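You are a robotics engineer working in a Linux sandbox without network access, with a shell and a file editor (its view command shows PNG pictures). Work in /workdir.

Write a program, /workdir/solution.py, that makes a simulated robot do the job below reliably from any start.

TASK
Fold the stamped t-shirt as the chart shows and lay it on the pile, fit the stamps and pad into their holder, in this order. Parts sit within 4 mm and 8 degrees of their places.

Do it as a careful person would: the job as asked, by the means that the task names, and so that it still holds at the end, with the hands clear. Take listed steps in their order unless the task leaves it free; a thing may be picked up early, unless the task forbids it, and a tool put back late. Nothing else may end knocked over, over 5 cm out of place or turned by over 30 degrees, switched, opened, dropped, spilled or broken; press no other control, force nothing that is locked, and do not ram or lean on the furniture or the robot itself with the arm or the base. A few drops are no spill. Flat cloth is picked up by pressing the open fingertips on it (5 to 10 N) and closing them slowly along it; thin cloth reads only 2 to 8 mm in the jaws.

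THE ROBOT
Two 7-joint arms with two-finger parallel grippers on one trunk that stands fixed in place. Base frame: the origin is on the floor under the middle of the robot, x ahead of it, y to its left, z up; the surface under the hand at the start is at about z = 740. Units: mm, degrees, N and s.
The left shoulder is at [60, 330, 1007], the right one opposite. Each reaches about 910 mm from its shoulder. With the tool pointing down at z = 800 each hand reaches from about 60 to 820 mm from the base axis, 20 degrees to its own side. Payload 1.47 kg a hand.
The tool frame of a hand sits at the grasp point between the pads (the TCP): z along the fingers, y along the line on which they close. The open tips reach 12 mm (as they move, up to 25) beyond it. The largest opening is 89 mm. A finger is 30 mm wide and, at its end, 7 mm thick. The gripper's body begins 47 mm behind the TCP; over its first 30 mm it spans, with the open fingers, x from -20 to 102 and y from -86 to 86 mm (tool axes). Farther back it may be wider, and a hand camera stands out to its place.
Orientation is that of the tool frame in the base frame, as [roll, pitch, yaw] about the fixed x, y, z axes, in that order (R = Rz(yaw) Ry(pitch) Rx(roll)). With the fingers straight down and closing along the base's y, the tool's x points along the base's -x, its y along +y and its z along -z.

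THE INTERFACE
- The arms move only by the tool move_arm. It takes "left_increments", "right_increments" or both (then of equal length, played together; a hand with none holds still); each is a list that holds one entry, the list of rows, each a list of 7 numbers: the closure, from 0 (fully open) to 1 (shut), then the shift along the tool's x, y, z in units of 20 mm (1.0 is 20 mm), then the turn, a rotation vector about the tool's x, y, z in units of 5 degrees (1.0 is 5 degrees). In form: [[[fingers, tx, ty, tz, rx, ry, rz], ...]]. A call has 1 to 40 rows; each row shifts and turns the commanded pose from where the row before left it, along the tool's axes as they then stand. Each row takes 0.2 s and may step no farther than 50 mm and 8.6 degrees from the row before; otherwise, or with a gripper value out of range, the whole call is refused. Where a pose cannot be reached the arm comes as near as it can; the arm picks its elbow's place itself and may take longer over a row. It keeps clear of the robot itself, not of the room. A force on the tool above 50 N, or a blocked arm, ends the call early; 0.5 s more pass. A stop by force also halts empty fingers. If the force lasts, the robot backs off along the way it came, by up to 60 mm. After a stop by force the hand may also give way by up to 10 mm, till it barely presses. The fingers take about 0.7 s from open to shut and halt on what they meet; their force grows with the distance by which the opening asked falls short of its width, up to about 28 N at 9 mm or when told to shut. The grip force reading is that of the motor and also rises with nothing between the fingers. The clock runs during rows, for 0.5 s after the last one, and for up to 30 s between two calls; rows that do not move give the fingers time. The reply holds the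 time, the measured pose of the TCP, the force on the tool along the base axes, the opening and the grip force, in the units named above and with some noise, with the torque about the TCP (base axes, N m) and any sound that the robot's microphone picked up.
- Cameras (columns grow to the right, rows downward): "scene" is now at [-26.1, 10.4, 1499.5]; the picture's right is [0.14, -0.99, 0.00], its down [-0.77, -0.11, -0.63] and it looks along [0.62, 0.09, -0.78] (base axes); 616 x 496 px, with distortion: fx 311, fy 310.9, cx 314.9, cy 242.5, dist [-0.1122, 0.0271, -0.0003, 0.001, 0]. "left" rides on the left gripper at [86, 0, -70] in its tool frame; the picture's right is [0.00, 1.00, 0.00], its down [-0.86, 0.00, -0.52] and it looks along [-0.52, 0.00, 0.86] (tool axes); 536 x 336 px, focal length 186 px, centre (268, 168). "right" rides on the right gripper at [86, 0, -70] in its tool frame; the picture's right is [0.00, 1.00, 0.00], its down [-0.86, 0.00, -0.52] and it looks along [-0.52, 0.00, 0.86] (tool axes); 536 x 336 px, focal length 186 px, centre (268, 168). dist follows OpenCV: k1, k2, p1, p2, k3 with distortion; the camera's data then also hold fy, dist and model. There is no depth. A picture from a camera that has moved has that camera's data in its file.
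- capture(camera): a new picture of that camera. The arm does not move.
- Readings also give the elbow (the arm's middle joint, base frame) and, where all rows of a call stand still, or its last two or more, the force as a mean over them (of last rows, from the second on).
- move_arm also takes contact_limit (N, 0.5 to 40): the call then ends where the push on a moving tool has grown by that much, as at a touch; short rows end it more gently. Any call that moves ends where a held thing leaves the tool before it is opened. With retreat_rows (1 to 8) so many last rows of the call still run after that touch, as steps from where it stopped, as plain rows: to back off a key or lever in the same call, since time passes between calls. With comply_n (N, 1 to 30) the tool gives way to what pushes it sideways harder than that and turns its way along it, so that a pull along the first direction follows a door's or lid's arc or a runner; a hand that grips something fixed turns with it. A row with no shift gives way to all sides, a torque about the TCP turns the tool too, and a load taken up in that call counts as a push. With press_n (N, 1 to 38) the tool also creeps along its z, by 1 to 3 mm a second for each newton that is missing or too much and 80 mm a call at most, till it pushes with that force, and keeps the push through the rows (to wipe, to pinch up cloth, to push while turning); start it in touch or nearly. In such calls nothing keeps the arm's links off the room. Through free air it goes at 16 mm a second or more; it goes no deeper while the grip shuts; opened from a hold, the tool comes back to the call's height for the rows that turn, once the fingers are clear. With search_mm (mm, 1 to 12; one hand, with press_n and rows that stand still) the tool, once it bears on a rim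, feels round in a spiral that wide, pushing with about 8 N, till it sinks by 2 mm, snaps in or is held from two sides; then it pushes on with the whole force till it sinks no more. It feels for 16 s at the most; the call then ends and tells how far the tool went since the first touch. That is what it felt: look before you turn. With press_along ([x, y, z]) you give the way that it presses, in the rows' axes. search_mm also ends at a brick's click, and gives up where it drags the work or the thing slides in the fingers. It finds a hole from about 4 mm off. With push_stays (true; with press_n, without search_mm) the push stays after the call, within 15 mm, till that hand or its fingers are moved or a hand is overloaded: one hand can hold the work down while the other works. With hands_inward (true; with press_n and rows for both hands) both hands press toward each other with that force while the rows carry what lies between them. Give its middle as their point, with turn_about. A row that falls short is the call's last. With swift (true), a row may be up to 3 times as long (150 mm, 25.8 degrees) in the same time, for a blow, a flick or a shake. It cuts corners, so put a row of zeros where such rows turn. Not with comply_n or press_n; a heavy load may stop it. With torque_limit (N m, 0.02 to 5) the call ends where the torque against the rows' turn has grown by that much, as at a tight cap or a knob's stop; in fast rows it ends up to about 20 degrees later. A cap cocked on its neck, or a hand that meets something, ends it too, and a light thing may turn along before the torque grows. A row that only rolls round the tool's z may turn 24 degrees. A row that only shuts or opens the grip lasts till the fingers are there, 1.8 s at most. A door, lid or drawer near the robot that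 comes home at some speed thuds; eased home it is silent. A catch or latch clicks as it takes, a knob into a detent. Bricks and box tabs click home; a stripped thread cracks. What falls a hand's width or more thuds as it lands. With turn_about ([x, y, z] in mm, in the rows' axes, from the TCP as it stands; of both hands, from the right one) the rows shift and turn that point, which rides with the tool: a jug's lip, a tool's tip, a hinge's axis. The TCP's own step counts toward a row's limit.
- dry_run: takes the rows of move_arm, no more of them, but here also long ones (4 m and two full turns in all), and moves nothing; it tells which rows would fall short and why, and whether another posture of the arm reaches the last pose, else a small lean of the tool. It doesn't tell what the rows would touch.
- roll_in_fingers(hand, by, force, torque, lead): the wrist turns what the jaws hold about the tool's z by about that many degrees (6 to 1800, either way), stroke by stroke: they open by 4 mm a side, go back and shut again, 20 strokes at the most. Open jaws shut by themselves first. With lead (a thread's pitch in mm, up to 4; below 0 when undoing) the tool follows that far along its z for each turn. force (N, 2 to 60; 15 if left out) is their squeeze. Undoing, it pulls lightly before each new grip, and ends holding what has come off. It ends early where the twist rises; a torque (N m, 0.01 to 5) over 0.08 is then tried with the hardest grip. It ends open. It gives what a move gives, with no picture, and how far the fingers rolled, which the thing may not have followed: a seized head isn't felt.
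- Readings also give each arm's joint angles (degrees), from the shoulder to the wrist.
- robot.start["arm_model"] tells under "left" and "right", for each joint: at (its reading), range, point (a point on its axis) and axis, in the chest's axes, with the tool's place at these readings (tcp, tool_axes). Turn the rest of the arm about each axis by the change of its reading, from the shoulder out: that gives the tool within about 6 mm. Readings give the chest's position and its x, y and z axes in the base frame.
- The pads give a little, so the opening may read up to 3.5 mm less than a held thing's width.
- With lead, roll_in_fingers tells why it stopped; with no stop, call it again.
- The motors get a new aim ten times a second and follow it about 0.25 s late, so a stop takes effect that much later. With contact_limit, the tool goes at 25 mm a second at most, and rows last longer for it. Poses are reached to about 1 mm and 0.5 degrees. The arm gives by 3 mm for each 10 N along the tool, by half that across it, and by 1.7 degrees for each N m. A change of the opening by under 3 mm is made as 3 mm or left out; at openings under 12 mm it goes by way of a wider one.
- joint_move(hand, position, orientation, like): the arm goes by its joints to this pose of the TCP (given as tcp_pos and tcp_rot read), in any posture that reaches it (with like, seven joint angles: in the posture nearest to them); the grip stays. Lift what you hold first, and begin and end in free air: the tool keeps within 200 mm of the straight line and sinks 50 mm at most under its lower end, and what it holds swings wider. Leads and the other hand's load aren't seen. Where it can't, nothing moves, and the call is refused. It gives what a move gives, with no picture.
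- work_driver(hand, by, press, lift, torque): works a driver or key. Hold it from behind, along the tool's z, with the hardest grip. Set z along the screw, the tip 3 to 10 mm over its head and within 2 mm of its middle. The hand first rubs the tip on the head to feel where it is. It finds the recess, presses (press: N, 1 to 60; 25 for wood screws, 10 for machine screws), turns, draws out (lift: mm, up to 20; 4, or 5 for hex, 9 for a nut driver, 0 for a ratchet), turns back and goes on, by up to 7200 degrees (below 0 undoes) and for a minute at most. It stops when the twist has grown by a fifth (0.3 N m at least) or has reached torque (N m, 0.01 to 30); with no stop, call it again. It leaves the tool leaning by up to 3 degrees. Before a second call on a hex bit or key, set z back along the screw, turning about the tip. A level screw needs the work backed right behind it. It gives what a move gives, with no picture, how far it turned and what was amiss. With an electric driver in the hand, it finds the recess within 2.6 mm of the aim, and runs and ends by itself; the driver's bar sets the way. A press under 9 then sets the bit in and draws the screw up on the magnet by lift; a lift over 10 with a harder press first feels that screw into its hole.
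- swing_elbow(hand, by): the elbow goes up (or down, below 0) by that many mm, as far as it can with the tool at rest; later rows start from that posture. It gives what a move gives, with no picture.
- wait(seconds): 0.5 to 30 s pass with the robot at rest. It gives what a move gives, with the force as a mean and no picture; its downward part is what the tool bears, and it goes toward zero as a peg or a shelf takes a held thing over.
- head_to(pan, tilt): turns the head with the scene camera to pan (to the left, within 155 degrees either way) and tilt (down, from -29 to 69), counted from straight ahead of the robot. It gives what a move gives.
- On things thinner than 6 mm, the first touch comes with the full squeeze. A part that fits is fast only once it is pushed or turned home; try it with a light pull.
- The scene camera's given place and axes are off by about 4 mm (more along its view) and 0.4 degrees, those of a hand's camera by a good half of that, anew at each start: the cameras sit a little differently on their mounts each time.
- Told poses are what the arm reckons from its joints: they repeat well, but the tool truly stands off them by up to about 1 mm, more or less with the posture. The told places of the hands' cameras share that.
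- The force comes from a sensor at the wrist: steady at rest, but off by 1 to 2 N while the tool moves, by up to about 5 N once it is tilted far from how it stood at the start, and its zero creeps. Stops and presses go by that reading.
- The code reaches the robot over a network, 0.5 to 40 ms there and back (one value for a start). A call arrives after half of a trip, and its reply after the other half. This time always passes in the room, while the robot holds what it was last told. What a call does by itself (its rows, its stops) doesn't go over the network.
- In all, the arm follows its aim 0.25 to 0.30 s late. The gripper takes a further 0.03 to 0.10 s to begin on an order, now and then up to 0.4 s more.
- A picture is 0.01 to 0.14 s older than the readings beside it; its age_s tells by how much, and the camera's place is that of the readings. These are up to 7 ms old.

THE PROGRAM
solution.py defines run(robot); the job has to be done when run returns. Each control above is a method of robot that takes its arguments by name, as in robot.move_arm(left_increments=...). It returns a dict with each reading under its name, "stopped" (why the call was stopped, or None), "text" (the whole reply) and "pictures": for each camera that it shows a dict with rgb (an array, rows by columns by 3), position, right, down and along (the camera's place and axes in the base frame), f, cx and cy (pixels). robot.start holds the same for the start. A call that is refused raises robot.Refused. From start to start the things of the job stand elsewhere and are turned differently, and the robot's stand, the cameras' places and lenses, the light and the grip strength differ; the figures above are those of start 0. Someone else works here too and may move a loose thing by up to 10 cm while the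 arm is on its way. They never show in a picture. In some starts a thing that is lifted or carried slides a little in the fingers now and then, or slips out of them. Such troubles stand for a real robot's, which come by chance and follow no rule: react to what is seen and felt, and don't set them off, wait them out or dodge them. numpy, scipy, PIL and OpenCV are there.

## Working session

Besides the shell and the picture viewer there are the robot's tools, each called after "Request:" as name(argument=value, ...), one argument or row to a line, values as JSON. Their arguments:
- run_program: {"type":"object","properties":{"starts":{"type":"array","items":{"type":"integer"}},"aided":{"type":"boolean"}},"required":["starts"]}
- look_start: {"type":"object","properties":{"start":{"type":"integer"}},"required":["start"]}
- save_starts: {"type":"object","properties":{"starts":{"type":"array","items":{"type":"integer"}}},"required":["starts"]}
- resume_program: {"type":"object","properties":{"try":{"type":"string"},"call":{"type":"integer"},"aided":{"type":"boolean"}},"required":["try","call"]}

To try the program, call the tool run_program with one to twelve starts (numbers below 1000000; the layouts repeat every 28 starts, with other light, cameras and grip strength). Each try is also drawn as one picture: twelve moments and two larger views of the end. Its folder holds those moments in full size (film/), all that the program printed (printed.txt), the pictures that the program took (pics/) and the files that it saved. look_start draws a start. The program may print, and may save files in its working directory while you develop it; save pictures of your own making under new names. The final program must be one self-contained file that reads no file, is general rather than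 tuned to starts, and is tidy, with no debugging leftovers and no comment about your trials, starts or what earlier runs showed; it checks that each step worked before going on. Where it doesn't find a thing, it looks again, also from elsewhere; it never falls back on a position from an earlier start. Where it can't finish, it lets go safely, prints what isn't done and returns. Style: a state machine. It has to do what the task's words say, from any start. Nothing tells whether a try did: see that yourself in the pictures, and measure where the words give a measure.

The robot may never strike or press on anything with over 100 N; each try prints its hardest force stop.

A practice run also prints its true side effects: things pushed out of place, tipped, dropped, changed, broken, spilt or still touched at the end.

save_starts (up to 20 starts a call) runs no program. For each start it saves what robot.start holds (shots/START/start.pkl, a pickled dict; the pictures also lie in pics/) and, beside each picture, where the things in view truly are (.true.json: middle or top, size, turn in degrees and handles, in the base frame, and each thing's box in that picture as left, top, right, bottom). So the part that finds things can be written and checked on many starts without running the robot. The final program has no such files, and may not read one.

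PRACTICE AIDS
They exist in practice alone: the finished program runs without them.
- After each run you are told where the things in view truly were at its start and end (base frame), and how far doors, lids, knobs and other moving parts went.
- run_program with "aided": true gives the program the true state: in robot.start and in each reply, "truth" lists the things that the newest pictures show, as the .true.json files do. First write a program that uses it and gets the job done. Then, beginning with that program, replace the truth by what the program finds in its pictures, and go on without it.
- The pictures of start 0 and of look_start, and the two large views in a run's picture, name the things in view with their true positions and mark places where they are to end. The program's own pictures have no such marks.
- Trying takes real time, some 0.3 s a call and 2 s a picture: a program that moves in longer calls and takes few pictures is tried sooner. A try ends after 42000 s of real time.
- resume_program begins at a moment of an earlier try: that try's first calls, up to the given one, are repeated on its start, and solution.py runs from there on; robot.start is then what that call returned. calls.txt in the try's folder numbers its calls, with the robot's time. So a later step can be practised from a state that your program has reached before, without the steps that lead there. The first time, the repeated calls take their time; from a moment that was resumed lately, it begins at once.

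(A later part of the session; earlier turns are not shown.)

Request:
run_program(
  starts=[421,422,425,434,436,438,446,432,424,428,443,439],
  aided=true,
)

```text
start 421: the program ran to its end; ended at 591 s after 349 calls; force stops 0; side effects: none; picture: runs/023_start421/film.png
truly, at the start (base frame, mm): stamped t-shirt middle [570.0, -185.0, 766.0], its own corners (two of the hem, then the upper outer ends) [[589.0, -183.0, 741.0], [535.0, -145.0, 741.0], [500.0, -121.0, 745.0], [661.0, -224.0, 741.0]], the middle of its top edge [523.0, -80.0, 741.0], 24% lying open; stamp holder middle [605.0, 97.0, 748.0], turned 142.0 degrees; round fabric stamp middle [451.0, 331.0, 754.0], turned 98.0 degrees; square fabric stamp middle [446.0, -4.0, 754.0], turned 147.0 degrees; hexagon fabric stamp middle [352.0, 72.0, 754.0], turned -92.0 degrees; oblong fabric stamp middle [336.0, 232.0, 754.0], turned -83.0 degrees; fabric ink pad middle [438.0, 244.0, 751.0], turned 87.0 degrees; folded t-shirt middle [483.0, -477.0, 771.0], turned -75.0 degrees; folded t-shirt middle [493.0, -465.0, 750.0], turned -77.0 degrees; folding chart middle [797.0, -275.0, 873.0], turned -92.0 degrees
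truly, at the end (base frame, mm): stamped t-shirt middle [480.0, -475.0, 796.0], its own corners (two of the hem, then the upper outer ends) [[532.0, -411.0, 786.0], [545.0, -482.0, 792.0], [550.0, -486.0, 793.0], [520.0, -468.0, 792.0]], the middle of its top edge [600.0, -430.0, 778.0], 30% lying open; stamp holder middle [606.0, 95.0, 748.0], turned 142.0 degrees; round fabric stamp middle [633.0, 35.0, 762.0], turned 79.0 degrees; square fabric stamp middle [587.0, 71.0, 762.0], turned 142.0 degrees; hexagon fabric stamp middle [669.0, 82.0, 762.0], turned -98.0 degrees; oblong fabric stamp middle [624.0, 117.0, 762.0], turned -38.0 degrees; fabric ink pad middle [562.0, 129.0, 759.0], turned 142.0 degrees; folded t-shirt middle [489.0, -477.0, 771.0], turned -69.0 degrees; folded t-shirt middle [496.0, -472.0, 750.0], turned -73.0 degrees
Done.

start 422: the program ran to its end; ended at 583 s after 336 calls; force stops 0; side effects: none; picture: runs/023_start422/film.png
truly, at the start (base frame, mm): stamped t-shirt middle [570.0, -195.0, 766.0], its own corners (two of the hem, then the upper outer ends) [[588.0, -200.0, 741.0], [552.0, -144.0, 741.0], [528.0, -110.0, 745.0], [639.0, -265.0, 741.0]], the middle of its top edge [564.0, -78.0, 741.0], 24% lying open; stamp holder middle [655.0, 265.0, 748.0], turned 138.0 degrees; round fabric stamp middle [466.0, 269.0, 754.0], turned 98.0 degrees; square fabric stamp middle [476.0, -43.0, 754.0], turned -52.0 degrees; hexagon fabric stamp middle [666.0, 99.0, 754.0], turned 110.0 degrees; oblong fabric stamp middle [537.0, -35.0, 754.0], turned -1.0 degrees; fabric ink pad middle [442.0, 133.0, 751.0], turned 88.0 degrees
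truly, at the end (base frame, mm): stamped t-shirt middle [611.0, -525.0, 796.0], its own corners (two of the hem, then the upper outer ends) [[676.0, -455.0, 786.0], [676.0, -553.0, 790.0], [668.0, -538.0, 796.0], [616.0, -475.0, 799.0]], the middle of its top edge [738.0, -517.0, 778.0], 31% lying open; stamp holder middle [658.0, 264.0, 748.0], turned 137.0 degrees; round fabric stamp middle [679.0, 202.0, 762.0], turned 107.0 degrees; square fabric stamp middle [637.0, 242.0, 762.0], turned 46.0 degrees; hexagon fabric stamp middle [721.0, 245.0, 762.0], turned 77.0 degrees; oblong fabric stamp middle [678.0, 285.0, 762.0], turned 137.0 degrees; fabric ink pad middle [618.0, 302.0, 759.0], turned 137.0 degrees
Trying to put the holder back: the holder is not squarely in the fingers
Done.

start 425: the program ran to its end; ended at 594 s after 366 calls; force stops 0; side effects: none; picture: runs/023_start425/film.png
truly, at the start (base frame, mm): stamped t-shirt middle [583.0, -172.0, 766.0], its own corners (two of the hem, then the upper outer ends) [[602.0, -175.0, 741.0], [557.0, -126.0, 741.0], [529.0, -95.0, 745.0], [662.0, -231.0, 741.0]], the middle of its top edge [560.0, -60.0, 741.0], 24% lying open; stamp holder middle [525.0, 110.0, 748.0], turned 151.0 degrees; round fabric stamp middle [679.0, 297.0, 754.0], turned -29.0 degrees; square fabric stamp middle [459.0, 258.0, 754.0], turned 92.0 degrees; hexagon fabric stamp middle [368.0, 9.0, 754.0], turned 131.0 degrees; oblong fabric stamp middle [742.0, 269.0, 754.0], turned 164.0 degrees; fabric ink pad middle [537.0, 386.0, 751.0], turned -81.0 degrees
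truly, at the end (base frame, mm): stamped t-shirt middle [493.0, -511.0, 796.0], its own corners (two of the hem, then the upper outer ends) [[547.0, -453.0, 787.0], [553.0, -525.0, 786.0], [561.0, -544.0, 783.0], [546.0, -501.0, 790.0]], the middle of its top edge [618.0, -498.0, 770.0], 29% lying open; stamp holder middle [524.0, 112.0, 748.0], turned 152.0 degrees; round fabric stamp middle [561.0, 56.0, 762.0], turned -41.0 degrees; square fabric stamp middle [510.0, 84.0, 762.0], turned 63.0 degrees; hexagon fabric stamp middle [590.0, 110.0, 762.0], turned 93.0 degrees; oblong fabric stamp middle [536.0, 136.0, 762.0], turned 153.0 degrees; fabric ink pad middle [475.0, 137.0, 759.0], turned -27.0 degrees; folded t-shirt middle [499.0, -511.0, 771.0], turned -80.0 degrees; folded t-shirt middle [506.0, -503.0, 750.0], turned -83.0 degrees
Done.

start 434: the program ran to its end; ended at 856 s after 555 calls; force stops 0; side effects: none; picture: runs/023_start434/film.png
truly, at the start (base frame, mm): stamped t-shirt middle [572.0, -430.0, 766.0], its own corners (two of the hem, then the upper outer ends) [[591.0, -432.0, 741.0], [545.0, -384.0, 741.0], [515.0, -354.0, 745.0], [653.0, -486.0, 741.0]], the middle of its top edge [545.0, -318.0, 741.0], 24% lying open; stamp holder middle [695.0, 38.0, 748.0], turned 121.0 degrees; round fabric stamp middle [357.0, -45.0, 754.0], turned -166.0 degrees; square fabric stamp middle [508.0, 55.0, 754.0], turned 11.0 degrees; hexagon fabric stamp middle [408.0, -161.0, 754.0], turned 24.0 degrees; oblong fabric stamp middle [404.0, 149.0, 754.0], turned -119.0 degrees; fabric ink pad middle [492.0, 147.0, 751.0], turned -152.0 degrees
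truly, at the end (base frame, mm): stamped t-shirt middle [465.0, -628.0, 795.0], its own corners (two of the hem, then the upper outer ends) [[498.0, -539.0, 789.0], [521.0, -663.0, 786.0], [532.0, -653.0, 783.0], [494.0, -600.0, 795.0]], the middle of its top edge [602.0, -610.0, 781.0], 32% lying open; stamp holder middle [694.0, 35.0, 748.0], turned 122.0 degrees; round fabric stamp middle [699.0, -30.0, 762.0], turned 166.0 degrees; square fabric stamp middle [667.0, 18.0, 762.0], turned 31.0 degrees; hexagon fabric stamp middle [749.0, 0.0, 762.0], turned 121.0 degrees; oblong fabric stamp middle [718.0, 50.0, 762.0], turned -58.0 degrees; fabric ink pad middle [665.0, 83.0, 759.0], turned 121.0 degrees; folded t-shirt middle [485.0, -623.0, 771.0], turned -81.0 degrees; folded t-shirt middle [494.0, -616.0, 750.0], turned -85.0 degrees
Trying to fit the stamps and the pad: the square stamp is not where it was
Done.

start 436: the program ran to its end; ended at 583 s after 337 calls; force stops 0; side effects: none; picture: runs/023_start436/film.png
truly, at the start (base frame, mm): stamped t-shirt middle [474.0, -188.0, 766.0], its own corners (two of the hem, then the upper outer ends) [[490.0, -197.0, 741.0], [466.0, -135.0, 741.0], [450.0, -96.0, 745.0], [527.0, -271.0, 741.0]], the middle of its top edge [492.0, -74.0, 741.0], 24% lying open; stamp holder middle [651.0, 227.0, 748.0], turned -176.0 degrees; round fabric stamp middle [513.0, 3.0, 754.0], turned -88.0 degrees; square fabric stamp middle [424.0, 168.0, 754.0], turned 17.0 degrees; hexagon fabric stamp middle [496.0, 155.0, 754.0], turned -151.0 degrees; oblong fabric stamp middle [333.0, 258.0, 754.0], turned -126.0 degrees; fabric ink pad middle [354.0, 346.0, 751.0], turned 23.0 degrees
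truly, at the end (base frame, mm): stamped t-shirt middle [492.0, -569.0, 797.0], its own corners (two of the hem, then the upper outer ends) [[521.0, -509.0, 784.0], [548.0, -592.0, 784.0], [553.0, -611.0, 795.0], [504.0, -541.0, 790.0]], the middle of its top edge [616.0, -533.0, 768.0], 29% lying open; stamp holder middle [651.0, 227.0, 748.0], turned -176.0 degrees; round fabric stamp middle [711.0, 201.0, 762.0], turned -115.0 degrees; square fabric stamp middle [653.0, 197.0, 762.0], turned 4.0 degrees; hexagon fabric stamp middle [707.0, 260.0, 762.0], turned -176.0 degrees; oblong fabric stamp middle [650.0, 255.0, 762.0], turned 5.0 degrees; fabric ink pad middle [595.0, 222.0, 759.0], turned 4.0 degrees; folded t-shirt middle [502.0, -571.0, 771.0], turned -77.0 degrees; folded t-shirt middle [512.0, -563.0, 750.0], turned -80.0 degrees
Trying to clear the work zone: the oblong stamp is not squarely in the fingers
Trying to fold the hem up to the collar: a pinch missed the cloth
Done.

start 438: the program ran to its end; ended at 509 s after 287 calls; force stops 0; side effects: none; picture: runs/023_start438/film.png
truly, at the start (base frame, mm): stamped t-shirt middle [615.0, -123.0, 766.0], its own corners (two of the hem, then the upper outer ends) [[629.0, -135.0, 741.0], [616.0, -70.0, 741.0], [607.0, -29.0, 745.0], [653.0, -214.0, 741.0]], the middle of its top edge [652.0, -14.0, 741.0], 24% lying open; stamp holder middle [682.0, 264.0, 748.0], turned -105.0 degrees; round fabric stamp middle [364.0, 393.0, 754.0], turned -43.0 degrees; square fabric stamp middle [495.0, 125.0, 754.0], turned 86.0 degrees; hexagon fabric stamp middle [408.0, 104.0, 754.0], turned -127.0 degrees; oblong fabric stamp middle [434.0, 208.0, 754.0], turned 48.0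 degrees; fabric ink pad middle [411.0, 295.0, 751.0], turned 36.0 degrees
truly, at the end (base frame, mm): stamped t-shirt middle [513.0, -575.0, 797.0], its own corners (two of the hem, then the upper outer ends) [[576.0, -513.0, 787.0], [579.0, -579.0, 787.0], [577.0, -582.0, 804.0], [532.0, -502.0, 793.0]], the middle of its top edge [625.0, -511.0, 781.0], 27% lying open; stamp holder middle [680.0, 263.0, 748.0], turned -105.0 degrees; round fabric stamp middle [726.0, 310.0, 762.0], turned -73.0 degrees; square fabric stamp middle [711.0, 253.0, 762.0], turned 75.0 degrees; hexagon fabric stamp middle [668.0, 325.0, 762.0], turned -105.0 degrees; oblong fabric stamp middle [654.0, 269.0, 762.0], turned 75.0 degrees; fabric ink pad middle [666.0, 208.0, 759.0], turned 76.0 degrees; folded t-shirt middle [525.0, -574.0, 771.0], turned -60.0 degrees; folded t-shirt middle [530.0, -571.0, 750.0], turned -63.0 degrees
Trying to clear the work zone: stopped in row 1 (left hand): the force on the tool changed by as much as was asked; the commanded pose now lies on the row's line, as far along as the tool got
Done.

start 446: the program ran to its end; ended at 305 s after 225 calls; force stops 0; side effects: none; picture: runs/023_start446/film.png
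truly, at the start (base frame, mm): stamped t-shirt middle [537.0, -199.0, 766.0], its own corners (two of the hem, then the upper outer ends) [[553.0, -209.0, 741.0], [529.0, -146.0, 741.0], [513.0, -107.0, 745.0], [590.0, -282.0, 741.0]], the middle of its top edge [555.0, -86.0, 741.0], 24% lying open; stamp holder middle [662.0, 246.0, 748.0], turned -162.0 degrees; round fabric stamp middle [312.0, 290.0, 754.0], turned -163.0 degrees; square fabric stamp middle [412.0, 230.0, 754.0], turned -180.0 degrees; hexagon fabric stamp middle [366.0, 148.0, 754.0], turned -71.0 degrees; oblong fabric stamp middle [566.0, 81.0, 754.0], turned 168.0 degrees; fabric ink pad middle [492.0, 275.0, 751.0], turned 150.0 degrees; folding chart middle [789.0, -305.0, 873.0], turned -84.0 degrees
truly, at the end (base frame, mm): stamped t-shirt middle [537.0, -199.0, 766.0], its own corners (two of the hem, then the upper outer ends) [[553.0, -209.0, 741.0], [529.0, -146.0, 741.0], [513.0, -107.0, 745.0], [590.0, -282.0, 741.0]], the middle of its top edge [555.0, -86.0, 741.0], 24% lying open; stamp holder middle [663.0, 360.0, 748.0], turned 180.0 degrees; round fabric stamp middle [312.0, 290.0, 754.0], turned -163.0 degrees; square fabric stamp middle [359.0, 360.0, 754.0], turned 180.0 degrees; hexagon fabric stamp middle [437.0, 394.0, 754.0], turned -70.0 degrees; oblong fabric stamp middle [421.0, 315.0, 754.0], turned 167.0 degrees; fabric ink pad middle [498.0, 330.0, 751.0], turned 150.0 degrees; folded t-shirt middle [445.0, -603.0, 771.0], turned -81.0 degrees; folded t-shirt middle [456.0, -592.0, 750.0], turned -84.0 degrees
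Trying to clear the work zone: the round stamp is not where it was
Trying to clear the work zone: the round stamp is not where it was
Trying to clear the work zone: the round stamp is not where it was
Trying to clear the work zone: the round stamp is not where it was
Trying to clear the work zone: the round stamp is not where it was
Trying to clear the work zone: the round stamp is not where it was

start 432: the program ran to its end; ended at 283 s after 154 calls; force stops 0; side effects: none; picture: runs/023_start432/film.png
truly, at the start (base frame, mm): stamped t-shirt middle [552.0, -147.0, 766.0], its own corners (two of the hem, then the upper outer ends) [[570.0, -152.0, 741.0], [531.0, -98.0, 741.0], [507.0, -64.0, 745.0], [623.0, -215.0, 741.0]], the middle of its top edge [542.0, -33.0, 741.0], 24% lying open; stamp holder middle [623.0, 177.0, 748.0], turned -177.0 degrees; round fabric stamp middle [325.0, 65.0, 754.0], turned 159.0 degrees; square fabric stamp middle [528.0, 338.0, 754.0], turned -179.0 degrees; hexagon fabric stamp middle [442.0, 43.0, 754.0], turned -2.0 degrees; oblong fabric stamp middle [351.0, 296.0, 754.0], turned -89.0 degrees; fabric ink pad middle [415.0, 206.0, 751.0], turned 0.0 degrees; folding chart middle [760.0, -145.0, 873.0], turned -77.0 degrees
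truly, at the end (base frame, mm): stamped t-shirt middle [459.0, -12.0, 752.0], its own corners (two of the hem, then the upper outer ends) [[414.0, -114.0, 746.0], [366.0, 77.0, 763.0], [522.0, 16.0, 756.0], [503.0, -74.0, 760.0]], the middle of its top edge [624.0, -1.0, 745.0], 38% lying open; stamp holder middle [676.0, 359.0, 748.0], turned 180.0 degrees; round fabric stamp middle [292.0, 424.0, 754.0], turned -110.0 degrees; square fabric stamp middle [528.0, 338.0, 754.0], turned -179.0 degrees; hexagon fabric stamp middle [357.0, 376.0, 754.0], turned 89.0 degrees; oblong fabric stamp middle [351.0, 296.0, 754.0], turned -89.0 degrees; fabric ink pad middle [436.0, 328.0, 751.0], turned 0.0 degrees; folded t-shirt middle [448.0, -542.0, 771.0], turned -76.0 degrees; folded t-shirt middle [458.0, -530.0, 750.0], turned -79.0 degrees
Trying to fold the hem up to the collar: a pinch missed the cloth
Trying to fold the hem up to the collar: a pinch missed the cloth

start 424: the program ran to its end; ended at 446 s after 222 calls; force stops 0; side effects: none; picture: runs/023_start424/film.png
truly, at the start (base frame, mm): stamped t-shirt middle [603.0, -591.0, 766.0], its own corners (two of the hem, then the upper outer ends) [[622.0, -595.0, 741.0], [580.0, -543.0, 741.0], [553.0, -510.0, 745.0], [679.0, -654.0, 741.0]], the middle of its top edge [587.0, -477.0, 741.0], 24% lying open; stamp holder middle [679.0, -209.0, 748.0], turned 82.0 degrees; round fabric stamp middle [466.0, -332.0, 754.0], turned 141.0 degrees; square fabric stamp middle [404.0, -35.0, 754.0], turned -91.0 degrees; hexagon fabric stamp middle [348.0, -200.0, 754.0], turned 99.0 degrees; oblong fabric stamp middle [341.0, -316.0, 754.0], turned -173.0 degrees; fabric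 ink pad middle [486.0, -72.0, 751.0], turned 169.0 degrees
truly, at the end (base frame, mm): stamped t-shirt middle [525.0, -71.0, 749.0], its own corners (two of the hem, then the upper outer ends) [[317.0, -94.0, 759.0], [313.0, -62.0, 754.0], [646.0, -1.0, 763.0], [604.0, -80.0, 756.0]], the middle of its top edge [717.0, -79.0, 743.0], 50% lying open; stamp holder middle [248.0, 398.0, 748.0], turned 71.0 degrees; round fabric stamp middle [335.0, 398.0, 754.0], turned -128.0 degrees; square fabric stamp middle [676.0, 231.0, 754.0], turned -92.0 degrees; hexagon fabric stamp middle [581.0, 343.0, 754.0], turned -172.0 degrees; oblong fabric stamp middle [756.0, 246.0, 754.0], turned -72.0 degrees; fabric ink pad middle [597.0, 248.0, 751.0], turned 169.0 degrees; folded t-shirt middle [486.0, -966.0, 771.0], turned -95.0 degrees; folded t-shirt middle [496.0, -968.0, 750.0], turned -98.0 degrees
Trying to clear the work zone: stopped in row 6 (left hand): the held thing left the tool; the commanded pose is now the measured one
Trying to fold the hem up to the collar: a pinch missed the cloth
Trying to fold the hem up to the collar: a pinch missed the cloth
Trying to fold the hem up to the collar: a pinch missed the cloth

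start 428: the program ran to its end; ended at 267 s after 141 calls; force stops 0; side effects: none; picture: runs/023_start428/film.png
truly, at the start (base frame, mm): stamped t-shirt middle [400.0, -165.0, 766.0], its own corners (two of the hem, then the upper outer ends) [[414.0, -178.0, 741.0], [405.0, -112.0, 741.0], [399.0, -71.0, 745.0], [433.0, -259.0, 741.0]], the middle of its top edge [445.0, -59.0, 741.0], 24% lying open; stamp holder middle [535.0, 186.0, 748.0], turned -7.0 degrees; round fabric stamp middle [249.0, 329.0, 754.0], turned 128.0 degrees; square fabric stamp middle [343.0, 180.0, 754.0], turned -28.0 degrees; hexagon fabric stamp middle [523.0, 335.0, 754.0], turned 158.0 degrees; oblong fabric stamp middle [351.0, 30.0, 754.0], turned -44.0 degrees; fabric ink pad middle [342.0, 323.0, 751.0], turned 12.0 degrees
truly, at the end (base frame, mm): stamped t-shirt middle [422.0, 1.0, 749.0], its own corners (two of the hem, then the upper outer ends) [[216.0, -23.0, 755.0], [224.0, 34.0, 752.0], [511.0, 25.0, 760.0], [517.0, -87.0, 763.0]], the middle of its top edge [610.0, -3.0, 744.0], 48% lying open; stamp holder middle [644.0, 377.0, 748.0], turned 90.0 degrees; round fabric stamp middle [249.0, 329.0, 754.0], turned 128.0 degrees; square fabric stamp middle [436.0, 328.0, 754.0], turned -28.0 degrees; hexagon fabric stamp middle [523.0, 335.0, 754.0], turned 158.0 degrees; oblong fabric stamp middle [309.0, 408.0, 754.0], turned 45.0 degrees; fabric ink pad middle [342.0, 323.0, 751.0], turned 12.0 degrees; folded t-shirt middle [533.0, -526.0, 771.0], turned -117.0 degrees; folded t-shirt middle [542.0, -522.0, 750.0], turned -119.0 degrees; bar tray middle [538.0, 900.0, 745.0], turned -90.0 degrees; side bar middle [573.0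, 825.0, 752.0], turned 0.0 degrees
Trying to fold the hem up to the collar: a pinch missed the cloth
Trying to fold the hem up to the collar: a pinch missed the cloth
Trying to fold the hem up to the collar: a pinch missed the cloth

start 443: the program ran to its end; ended at 579 s after 310 calls; force stops 0; side effects: none; picture: runs/023_start443/film.png
truly, at the start (base frame, mm): stamped t-shirt middle [532.0, -147.0, 766.0], its own corners (two of the hem, then the upper outer ends) [[550.0, -153.0, 741.0], [513.0, -98.0, 741.0], [489.0, -63.0, 745.0], [602.0, -217.0, 741.0]], the middle of its top edge [525.0, -33.0, 741.0], 24% lying open; stamp holder middle [653.0, 149.0, 748.0], turned -84.0 degrees; round fabric stamp middle [352.0, 239.0, 754.0], turned -125.0 degrees; square fabric stamp middle [460.0, 49.0, 754.0], turned 136.0 degrees; hexagon fabric stamp middle [499.0, 460.0, 754.0], turned -24.0 degrees; oblong fabric stamp middle [428.0, 151.0, 754.0], turned -65.0 degrees; fabric ink pad middle [558.0, 333.0, 751.0], turned -170.0 degrees; folding chart middle [802.0, -181.0, 873.0], turned -87.0 degrees; folded t-shirt middle [590.0, -524.0, 771.0], turned -99.0 degrees
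truly, at the end (base frame, mm): stamped t-shirt middle [570.0, -522.0, 797.0], its own corners (two of the hem, then the upper outer ends) [[605.0, -447.0, 794.0], [618.0, -556.0, 795.0], [634.0, -588.0, 783.0], [597.0, -533.0, 796.0]], the middle of its top edge [701.0, -522.0, 783.0], 30% lying open; stamp holder middle [654.0, 150.0, 748.0], turned -85.0 degrees; round fabric stamp middle [680.0, 211.0, 762.0], turned -108.0 degrees; square fabric stamp middle [685.0, 154.0, 762.0], turned 96.0 degrees; hexagon fabric stamp middle [620.0, 205.0, 762.0], turned -25.0 degrees; oblong fabric stamp middle [626.0, 148.0, 762.0], turned -85.0 degrees; fabric ink pad middle [660.0, 93.0, 759.0], turned 95.0 degrees
Done.

start 439: the program ran to its end; ended at 336 s after 183 calls; force stops 0; side effects: none; picture: runs/023_start439/film.png
truly, at the start (base frame, mm): stamped t-shirt middle [535.0, -327.0, 766.0], its own corners (two of the hem, then the upper outer ends) [[551.0, -337.0, 741.0], [529.0, -274.0, 741.0], [514.0, -234.0, 745.0], [586.0, -412.0, 741.0]], the middle of its top edge [557.0, -214.0, 741.0], 24% lying open; stamp holder middle [628.0, 190.0, 748.0], turned 143.0 degrees; round fabric stamp middle [625.0, 19.0, 754.0], turned 114.0 degrees; square fabric stamp middle [478.0, 244.0, 754.0], turned 30.0 degrees; hexagon fabric stamp middle [460.0, -151.0, 754.0], turned 20.0 degrees; oblong fabric stamp middle [489.0, 17.0, 754.0], turned -102.0 degrees; fabric ink pad middle [574.0, -116.0, 751.0], turned 59.0 degrees; folding chart middle [837.0, -323.0, 873.0], turned -87.0 degrees
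truly, at the end (base frame, mm): stamped t-shirt middle [558.0, 0.0, 751.0], its own corners (two of the hem, then the upper outer ends) [[422.0, -54.0, 760.0], [399.0, 30.0, 769.0], [657.0, 64.0, 760.0], [624.0, 1.0, 750.0]], the middle of its top edge [733.0, -4.0, 742.0], 41% lying open; stamp holder middle [628.0, 521.0, 748.0], turned -180.0 degrees; round fabric stamp middle [660.0, 312.0, 754.0], turned 114.0 degrees; square fabric stamp middle [485.0, 312.0, 754.0], turned 30.0 degrees; hexagon fabric stamp middle [548.0, 345.0, 754.0], turned 111.0 degrees; oblong fabric stamp middle [405.0, 329.0, 754.0], turned -102.0 degrees; fabric ink pad middle [756.0, 331.0, 751.0], turned 58.0 degrees; folded t-shirt middle [490.0, -639.0, 771.0], turned -91.0 degrees; folded t-shirt middle [500.0, -637.0, 750.0], turned -94.0 degrees
Trying to fold the hem up to the collar: a pinch missed the cloth
Trying to fold the hem up to the collar: a pinch missed the cloth
```

```bash
cd /workdir; for s in 432 424 428 439; do echo "#### $s"; grep -m1 'survey (' runs/023_start$s/log.txt | cut -c1-60; awk '/== FOLD_HEM/{f=1} f' runs/023_start$s/log.txt | grep -v 'travel<rest' | sed -E 's/ t[0-9]+ R[0-9]+//; s/ j\[[^]]*\]//g' | cut -c1-190 | head -32; done
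```

```text
#### 432
  .. survey ([256, 504, 385, 0], 'holder(623.1,177.1,183.2)'
== FOLD_HEM call 127 t 232
128 look_toward<overview<fold_hem PIC scene [[241, -90, 761], [226, 92, 741], [499, 16, 752], [476, -74, 761]] neck [601, -9, 742] top 780.0
  .. centred (188.9,10.4,-3.6)
129 travel<pinch<turn_over<fold_hem 12 l[252, 76, 843] o39.6 F[-1, 0, 0] r[244, -62, 843] o40.0 F[0, 0, 0] 
130 pinch<turn_over<fold_hem<fold_hem 2 l[253, 74, 782] o39.6 F[0, 0, 0] r[242, -61, 782] o40.0 F[0, 0, 0] 
131 pinch<turn_over<fold_hem<fold_hem 10 l[271, 71, 770] o2.8 F[-1, 1, 4] r[262, -60, 770] o3.2 F[-1, 0, 5] 
132 turn_over<fold_hem<fold_hem 6 l[367, 66, 785] o2.8 F[0, 0, 1] r[357, -68, 786] o3.2 F[0, 0, 0] 
133 release<turn_over<fold_hem<fold_hem 7 l[382, 74, 833] o30.4 F[0, 0, -1] r[371, -77, 835] o30.0 F[0, 0, 0] 
== FOLD_HEM call 133 t 244
135 look_toward<overview<fold_hem PIC scene [[391, -103, 751], [339, 83, 777], [498, 15, 753], [476, -74, 761]] neck [601, -9, 742] top 787.0
  .. centred (271.4,11.8,-5.3)
136 travel<pinch<turn_over<fold_hem 12 l[299, 78, 843] o40.4 F[-1, 0, 0] r[286, -59, 843] o40.0 F[1, 0, 0] 
137 pinch<turn_over<fold_hem<fold_hem 2 l[301, 79, 781] o40.4 F[0, 0, 0] r[290, -59, 782] o40.0 F[0, 0, 1] 
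138 pinch<turn_over<fold_hem<fold_hem 10 l[319, 74, 772] o0.0 F[-1, 0, 2] r[306, -58, 771] o3.2 F[-1, 0, 4] 
!! TROUBLE a pinch missed the cloth
139 let_go 1 l[319, 74, 771] o44.4 F[-2, 0, 2] 
140 let_go 1 r[305, -58, 770] o43.2 F[-1, 0, 2] 
141 let_go 6 l[318, 74, 873] o44.4 F[0, 0, 0] r[306, -58, 873] o43.2 F[0, 0, 0] 
142 let_go 3 l[318, 74, 873] o60.4 F[-1, 0, 0] r[306, -58, 873] o60.4 F[0, 0, 0] 
== FOLD_HEM call 142 t 261
144 look_toward<overview<fold_hem PIC scene [[397, -110, 749], [357, 78, 767], [508, 13, 756], [487, -76, 760]] neck [611, -10, 742] top 790.0
  .. centred (270.8,2.1,-3.3)
145 travel<pinch<turn_over<fold_hem 12 l[308, 69, 842] o40.4 F[-1, 0, 0] r[300, -68, 841] o40.4 F[0, 0, 0] 
146 pinch<turn_over<fold_hem<fold_hem 2 l[309, 70, 781] o40.4 F[0, 0, 0] r[302, -69, 781] o40.4 F[0, 0, 0] 
147 pinch<turn_over<fold_hem<fold_hem 10 l[327, 65, 770] o0.0 F[-1, 0, 2] r[320, -67, 769] o3.2 F[-2, -1, 9] 
!! TROUBLE a pinch missed the cloth
148 let_go 1 l[326, 66, 769] o43.6 F[-1, 0, 1] 
149 let_go 1 r[320, -67, 770] o43.6 F[0, 0, 0] 
150 let_go 6 l[326, 66, 874] o43.6 F[-1, 0, 0] r[319, -67, 871] o43.6 F[0, 0, 0] 
151 let_go 3 l[326, 66, 874] o59.6 F[-1, 0, -1] r[319, -67, 870] o59.6 F[0, 0, 0] 
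== FOLD_HEM call 151 t 278
153 look_toward<overview<finish head_to 
#### 424
  .. survey ([300, 156, 560, -79], 'holder(678.3,-207.7,82.0
== FOLD_HEM call 193 t 388
194 look_toward<overview<fold_hem PIC scene [[307, -108, 766], [303, -59, 757], [646, -1, 763], [604, -80, 756]] neck [717, -79, 743] top 774.0
  .. centred (297.4,-73.1,0.5)
195 travel<pinch<turn_over<fold_hem 13 l[290, -3, 840] o40.4 F[0, 0, 0] r[293, -142, 841] o40.0 F[0, 0, 0] 
196 pinch<turn_over<fold_hem<fold_hem 2 l[292, -6, 781] o40.4 F[0, 0, 0] r[293, -142, 782] o40.0 F[0, 0, 0] 
197 pinch<turn_over<fold_hem<fold_hem 10 l[310, -7, 769] o2.3 F[-2, 0, 9] r[311, -139, 769] o0.0 F[-1, 0, 4] 
!! TROUBLE a pinch missed the cloth
198 let_go 1 l[310, -9, 769] o43.9 F[0, 0, 0] 
199 let_go 1 r[312, -139, 769] o43.9 F[0, 0, 1] 
200 let_go 6 l[309, -7, 871] o43.9 F[0, 0, 0] r[310, -140, 872] o43.9 F[0, 0, 0] 
201 let_go 3 l[310, -7, 870] o60.1 F[0, 0, 0] r[310, -140, 872] o60.1 F[0, 0, 0] 
== FOLD_HEM call 201 t 404
203 look_toward<overview<fold_hem PIC scene [[314, -94, 762], [309, -65, 756], [646, -1, 763], [604, -80, 756]] neck [717, -79, 743] top 773.0
  .. centred (297.4,-72.3,0.3)
204 travel<pinch<turn_over<fold_hem 13 l[304, -4, 843] o40.0 F[0, 1, 0] r[302, -140, 844] o40.0 F[0, 0, 0] 
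205 pinch<turn_over<fold_hem<fold_hem 2 l[302, -4, 780] o40.0 F[0, 0, 0] r[303, -141, 781] o40.0 F[0, 0, 0] 
206 pinch<turn_over<fold_hem<fold_hem 10 l[322, -6, 769] o3.2 F[-2, 1, 7] r[321, -139, 770] o0.0 F[0, 0, 1] 
!! TROUBLE a pinch missed the cloth
207 let_go 1 l[320, -6, 770] o43.6 F[0, 0, 0] 
208 let_go 1 r[321, -139, 770] o44.5 F[-1, 0, 0] 
209 let_go 6 l[320, -5, 871] o43.6 F[0, 0, 0] r[321, -139, 874] o44.5 F[0, 0, 0] 
210 let_go 3 l[320, -5, 870] o60.5 F[0, 0, 0] r[321, -139, 874] o60.5 F[0, 0, 0] 
== FOLD_HEM call 210 t 422
212 look_toward<overview<fold_hem PIC scene [[312, -95, 760], [310, -63, 754], [646, -1, 763], [604, -80, 756]] neck [717, -79, 743] top 773.0
  .. centred (297.4,-71.6,0.2)
213 travel<pinch<turn_over<fold_hem 13 l[305, -3, 840] o39.6 F[0, 0, 0] r[306, -140, 840] o40.4 F[0, 0, 0] 
214 pinch<turn_over<fold_hem<fold_hem 2 l[307, -3, 781] o39.6 F[0, 0, 0] r[307, -141, 782] o40.4 F[0, 0, 0] 
215 pinch<turn_over<fold_hem<fold_hem 10 l[325, -6, 769] o2.3 F[-1, 0, 6] r[325, -138, 770] o0.0 F[-1, 0, 1] 
!! TROUBLE a pinch missed the cloth
216 let_go 1 l[325, -6, 770] o43.9 F[0, 0, 0] 
217 let_go 1 r[325, -138, 770] o43.6 F[0, 0, 0] 
218 let_go 6 l[326, -6, 871] o43.9 F[0, 0, 0] r[325, -138, 874] o43.6 F[0, 0, 0] 
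#### 428
  .. survey ([196, 544, 457, 0], 'holder(535.9,186.2,-7.1)',
== FOLD_HEM call 112 t 213
113 look_toward<overview<fold_hem PIC scene [[195, -17, 759], [204, 30, 755], [511, 26, 760], [517, -87, 763]] neck [610, -3, 744] top 778.0
  .. centred (194.6,8.7,-1.4)
114 travel<pinch<turn_over<fold_hem 12 l[195, 78, 842] o40.0 F[0, 0, 0] r[189, -60, 842] o40.3 F[0, 0, 0] 
115 pinch<turn_over<fold_hem<fold_hem 2 l[194, 77, 782] o40.0 F[0, 0, 0] r[190, -60, 781] o40.3 F[0, 0, 0] 
116 pinch<turn_over<fold_hem<fold_hem 10 l[211, 76, 771] o0.0 F[0, 0, 0] r[209, -57, 770] o2.0 F[-1, -2, 7] 
!! TROUBLE a pinch missed the cloth
117 let_go 1 l[211, 76, 771] o44.1 F[0, 0, 0] 
118 let_go 1 r[209, -57, 771] o44.4 F[0, 0, 0] 
119 let_go 6 l[212, 76, 874] o44.1 F[0, 0, 0] r[209, -58, 872] o44.4 F[0, 0, 0] 
120 let_go 3 l[212, 76, 874] o60.0 F[0, 0, 0] r[209, -58, 871] o60.3 F[0, 0, 0] 
== FOLD_HEM call 120 t 227
122 look_toward<overview<fold_hem PIC scene [[203, -11, 760], [212, 33, 754], [511, 25, 760], [517, -87, 763]] neck [610, -3, 744] top 778.0
  .. centred (194.6,9.6,-1.8)
123 travel<pinch<turn_over<fold_hem 12 l[203, 78, 841] o40.0 F[0, 0, 0] r[198, -59, 844] o40.3 F[0, 0, 0] 
124 pinch<turn_over<fold_hem<fold_hem 2 l[203, 78, 783] o40.0 F[0, 0, 0] r[200, -60, 782] o40.3 F[0, 0, 0] 
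125 pinch<turn_over<fold_hem<fold_hem 10 l[223, 76, 771] o0.0 F[0, 0, 0] r[218, -58, 771] o1.7 F[0, 0, 3] 
!! TROUBLE a pinch missed the cloth
126 let_go 1 l[223, 76, 771] o44.4 F[0, 0, 0] 
127 let_go 1 r[218, -58, 770] o44.1 F[0, 0, 1] 
128 let_go 6 l[222, 76, 874] o44.4 F[0, 0, 0] r[217, -58, 874] o44.1 F[0, 0, 0] 
129 let_go 3 l[222, 76, 874] o60.3 F[0, 0, 0] r[217, -58, 874] o60.0 F[0, 0, 0] 
== FOLD_HEM call 129 t 244
131 look_toward<overview<fold_hem PIC scene [[206, -16, 756], [216, 33, 753], [511, 25, 760], [517, -87, 763]] neck [610, -3, 744] top 778.0
  .. centred (194.6,7.9,-1.3)
132 travel<pinch<turn_over<fold_hem 12 l[208, 76, 842] o40.3 F[0, 0, 0] r[208, -61, 843] o40.0 F[0, 0, 0] 
133 pinch<turn_over<fold_hem<fold_hem 2 l[211, 77, 781] o40.3 F[0, 0, 0] r[207, -61, 782] o40.0 F[0, 0, 0] 
134 pinch<turn_over<fold_hem<fold_hem 10 l[229, 73, 769] o0.0 F[0, 0, 0] r[226, -59, 770] o2.0 F[-1, -1, 5] 
!! TROUBLE a pinch missed the cloth
135 let_go 1 l[228, 73, 769] o44.4 F[0, 0, 0] 
136 let_go 1 r[227, -59, 771] o44.4 F[0, 0, 0] 
137 let_go 6 l[228, 74, 874] o44.4 F[0, 0, 0] r[226, -60, 872] o44.4 F[0, 0, 0] 
#### 439
  .. survey ([356, 404, 418, 0], 'holder(628.2,189.2,143.2)'
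== FOLD_HEM call 156 t 282
157 look_toward<overview<fold_hem PIC scene [[349, -52, 778], [337, 52, 765], [657, 64, 760], [624, 1, 750]] neck [733, -4, 742] top 778.0
  .. centred (322.1,-0.1,-0.7)
158 travel<pinch<turn_over<fold_hem 12 l[348, 68, 842] o39.6 F[0, 0, 0] r[346, -70, 841] o40.3 F[1, 0, 1] 
159 pinch<turn_over<fold_hem<fold_hem 2 l[348, 69, 782] o39.6 F[0, 0, 0] r[347, -69, 782] o40.3 F[1, 0, 1] 
160 pinch<turn_over<fold_hem<fold_hem 10 l[367, 66, 770] o3.6 F[-2, 0, 6] r[366, -67, 771] o4.3 F[-1, 0, 5] 
161 turn_over<fold_hem<fold_hem 6 l[430, 65, 784] o2.0 F[0, 0, 1] r[428, -68, 785] o4.0 F[0, 0, 2] 
162 release<turn_over<fold_hem<fold_hem 7 l[445, 74, 833] o30.1 F[0, 0, 0] r[443, -77, 834] o29.5 F[1, 0, 1] 
== FOLD_HEM call 162 t 294
164 look_toward<overview<fold_hem PIC scene [[413, -47, 805], [380, 39, 788], [657, 64, 760], [624, 1, 750]] neck [733, -4, 742] top 805.0
  .. centred (371.0,0.3,-0.9)
165 travel<pinch<turn_over<fold_hem 12 l[376, 68, 841] o40.0 F[0, 0, 0] r[375, -68, 843] o39.6 F[0, 0, 1] 
166 pinch<turn_over<fold_hem<fold_hem 2 l[376, 70, 782] o40.0 F[0, 0, 0] r[374, -70, 782] o39.6 F[1, 0, 1] 
167 pinch<turn_over<fold_hem<fold_hem 10 l[394, 66, 771] o4.3 F[-1, 1, 6] r[393, -67, 774] o0.0 F[0, 0, 2] 
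!! TROUBLE a pinch missed the cloth
168 let_go 1 l[394, 67, 772] o44.5 F[0, 0, 1] 
169 let_go 1 r[392, -67, 773] o44.5 F[0, 0, 1] 
170 let_go 6 l[394, 66, 870] o44.5 F[0, 0, 0] r[392, -67, 874] o44.5 F[1, 1, 1] 
171 let_go 3 l[394, 66, 870] o60.5 F[0, 0, 0] r[392, -68, 874] o60.5 F[0, 0, 1] 
== FOLD_HEM call 171 t 312
173 look_toward<overview<fold_hem PIC scene [[413, -53, 795], [384, 36, 774], [657, 64, 760], [624, 1, 750]] neck [733, -4, 742] top 796.0
  .. centred (371.0,1.9,-1.2)
174 travel<pinch<turn_over<fold_hem 13 l[392, 70, 841] o40.3 F[0, 0, 0] r[391, -67, 841] o40.3 F[0, 1, 0] 
175 pinch<turn_over<fold_hem<fold_hem 2 l[392, 71, 782] o40.3 F[0, 0, 0] r[390, -67, 781] o40.3 F[0, 0, 1] 
176 pinch<turn_over<fold_hem<fold_hem 10 l[412, 66, 769] o4.3 F[-2, 0, 7] r[408, -67, 773] o0.0 F[0, 1, 1] 
!! TROUBLE a pinch missed the cloth
177 let_go 1 l[411, 65, 770] o44.5 F[0, 0, 1] 
178 let_go 1 r[408, -66, 774] o44.5 F[0, 0, 1] 
179 let_go 6 l[411, 66, 870] o44.5 F[0, 0, 0] r[408, -67, 874] o44.5 F[0, 1, 0] 
180 let_go 3 l[411, 66, 870] o60.5 F[0, 0, 0] r[408, -67, 874] o60.5 F[1, 1, 0] 
== FOLD_HEM call 180 t 331
182 look_toward<overview<finish head_to 
```

```bash
cd /workdir && cat tmp/t13.py | head -40; cat tmp/p.py | head -50; cat dev/lib.py | head -90
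```

```text
# t13.py run cell pattern#k,... starts : rectified views in the hem's frame
import sys; sys.path.insert(0,'/workdir/dev')
from lib import *
run=sys.argv[1]; cell=float(sys.argv[2]); cs=[]
for pat in sys.argv[3].split(','):
  for s in sys.argv[4:]:
    try: n=calls(run,s,pat.split('#')[0]+'.* PIC ')[int(pat.split('#')[1])]
    except IndexError: cs.append(np.zeros((2,2,3),np.uint8)); continue
    v=rview(run,s,n); d=state(run,s,n); hem=S.Frame(*d['hem']) if d['hem'] else S.Frame(np.array([d['table'][0],d['lane']]))
    cv=Canvas(v,S.Grid((-30,-230),(470,230),cell,hem),745); cv.text(f'{s}:{n}',0,(0,0,255)); cs.append(cv)
sheet(cs,len(sys.argv)-4)
# p.py run half cell cols  start:call[:x,y] ...  -> rectified views about the shirt
import sys; sys.path.insert(0,'/workdir/dev')
from lib import *
run=sys.argv[1]; half=float(sys.argv[2]); cell=float(sys.argv[3]); cols=int(sys.argv[4]); cs=[]
for a in sys.argv[5:]:
    f=a.split(':'); s=f[0]; r=run
    if '/' in s: r,s=s.split('/')
    n=int(f[1]) if f[1].isdigit() else calls(r,s,f[1].split('#')[0]+'.* PIC ')[int(f[1].split('#')[1])]
    v=rview(r,s,n); T=truths(r,s); t=T[max(k for k in T if k<=n)]
    c=np.array(list(map(float,f[2].split(',')))) if len(f)>2 else np.array(t['stamped t-shirt']['centre'])
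    cv=Canvas(v,S.Grid.around(c[:2],half,cell),c[2] if len(c)>2 else 750); cv.text(f'{s}:{n} {c[:2].round()}',0,(0,0,255)); cs.append(cv)
sheet(cs,cols)
"""Loads the sources as one module, plus helpers for offline checks."""
import glob, json, pickle, sys, types, time
import numpy as np, cv2
S = types.ModuleType('S'); sys.modules['S'] = S
exec(compile(''.join(open(f).read() for f in sorted(glob.glob('/workdir/src/[a-z]_*.py'))), 'src', 'exec'), S.__dict__)
def pic(f):
    p = json.load(open(f[:-4] + '.json')); p['rgb'] = cv2.imread(f)[:, :, ::-1].copy(); return p
def view(f, ref=None, mount=None):
    cam = f[:-4].split('_')[-1]; p = pic(f); m = np.zeros(6) if mount is None else mount
    r = ref or f[:f.rindex('/')] + '/000_%s.png' % cam
    return S.View(cam, p, m, S.table_colour(S.View(cam, pic(r), m)))
def truth(n):
    t = {}
    for c in ('left', 'right', 'scene'):
        t.update({x['name']: x for x in json.load(open(f'/workdir/shots/{n}/pics/000_{c}.true.json'))['things']})
    return t
class Canvas:
    def __init__(s, v, grid, z=742, zoom=1):
        s.g, s.k = grid, zoom; rgb, seen = v.rectify(grid, z)
        s.im = np.clip(rgb * 230 / np.percentile(rgb[seen], 99.5) * (0.4 + 0.6 * seen[..., None]), 0, 255).astype(np.uint8)[::-1, ::-1, ::-1].copy()
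        s.im = cv2.resize(s.im, None, fx=zoom, fy=zoom, interpolation=cv2.INTER_CUBIC)
    def px(s, xy):
        i = (np.array(s.g.shape) - 1 - s.g.index(np.asarray(xy, float)) + 0.5) * s.k - 0.5
        return np.int32(np.round(i[..., ::-1]))
    def poly(s, xy, col=(0, 0, 255), closed=True): cv2.polylines(s.im, [s.px(xy)], closed, col, 1)
    def dot(s, xy, col=(0, 0, 255), r=3): cv2.circle(s.im, tuple(map(int, s.px(xy))), r, col, -1)
    def mask(s, m, col=(255, 0, 255)):
        m = cv2.resize(np.uint8(m[::-1, ::-1]), s.im.shape[1::-1], interpolation=cv2.INTER_NEAREST)
        cv2.drawContours(s.im, cv2.findContours(m, cv2.RETR_LIST, cv2.CHAIN_APPROX_NONE)[0], -1, col, 1)
    def text(s, t, row=0, col=(255, 255, 255)): cv2.putText(s.im, str(t), (3, 12 + 13 * row), 0, 0.42, col, 1)
def sheet(cs, cols, out='/workdir/tmp/a.png'):
    ims = [getattr(c, 'im', c) for c in cs]; H = max(i.shape[0] for i in ims); W = max(i.shape[1] for i in ims)
    o = np.zeros((-(-len(ims) // cols) * H, cols * W, 3), np.uint8)
    for k, i in enumerate(ims): o[k // cols * H:k // cols * H + i.shape[0], k % cols * W:k % cols * W + i.shape[1]] = i
    cv2.imwrite(out, o)
import re, os
def log(run, s):
    return open(f'/workdir/runs/{run}_start{s}/log.txt').read().split('\n')
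def truths(run, s):
    """call number -> {name: thing} as last seen"""
    out, now = {}, {}
    for l in open(f'/workdir/runs/{run}_start{s}/truth.jsonl'):
        r = json.loads(l); now = dict(now)
        for t in r['things']: now[t['name'].split()[0] if 'fabric' in t['name'] else t['name']] = t
        out[r['n']] = now
    return out
def state(run, s, n):
    ks = sorted(int(re.findall(r'state_(\d+)', f)[0]) for f in glob.glob(f'/workdir/runs/{run}_start{s}/state_*.pkl'))
    k = max(k for k in ks if k <= n); return pickle.load(open(f'/workdir/runs/{run}_start{s}/state_{k}.pkl', 'rb'))[1]
def rview(run, s, n, later=False):
    f = rfile(run, s, n); cam = f[:-4].split('_')[-1]; d = state(run, s, n + 40 * later)
    return S.View(cam, pic(f), d['mounts'][cam], d['colours'][cam])
def calls(run, s, pattern):
    return [int(l.split()[0]) for l in log(run, s) if re.search(pattern, l) and l[0].isdigit()]
KEY = {'square stamp': 'square', 'round stamp': 'round', 'hexagon stamp': 'hexagon', 'oblong stamp': 'oblong', 'ink pad': 'fabric', 'holder': 'stamp holder'}
def rfile(run, s, n):
    P = sorted((p for p in glob.glob(f'/workdir/runs/{run}_start{s}/pics/*.png') if '/000_' not in p), key=lambda p: int(p.split('/')[-1].split('_')[0]))
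    C = calls(run, s, ' PIC '); return P[C.index(n) + len(P) - len(C)]
def titem(shape, t):
    x = t.get(KEY[shape.name])
    return x and S.Item(shape, S.Frame(np.array(x['centre'][:2]), x['yaw']), x['centre'][2] - shape.height / 2 + (0.5 if shape is S.HOLDER else 0))
```

```bash
cd /workdir && python3 tmp/t13.py 023 1.6 'fold_sides#0,fold_hem#0' 432 424 428 439 436 && echo ok
```

```text
ok
```

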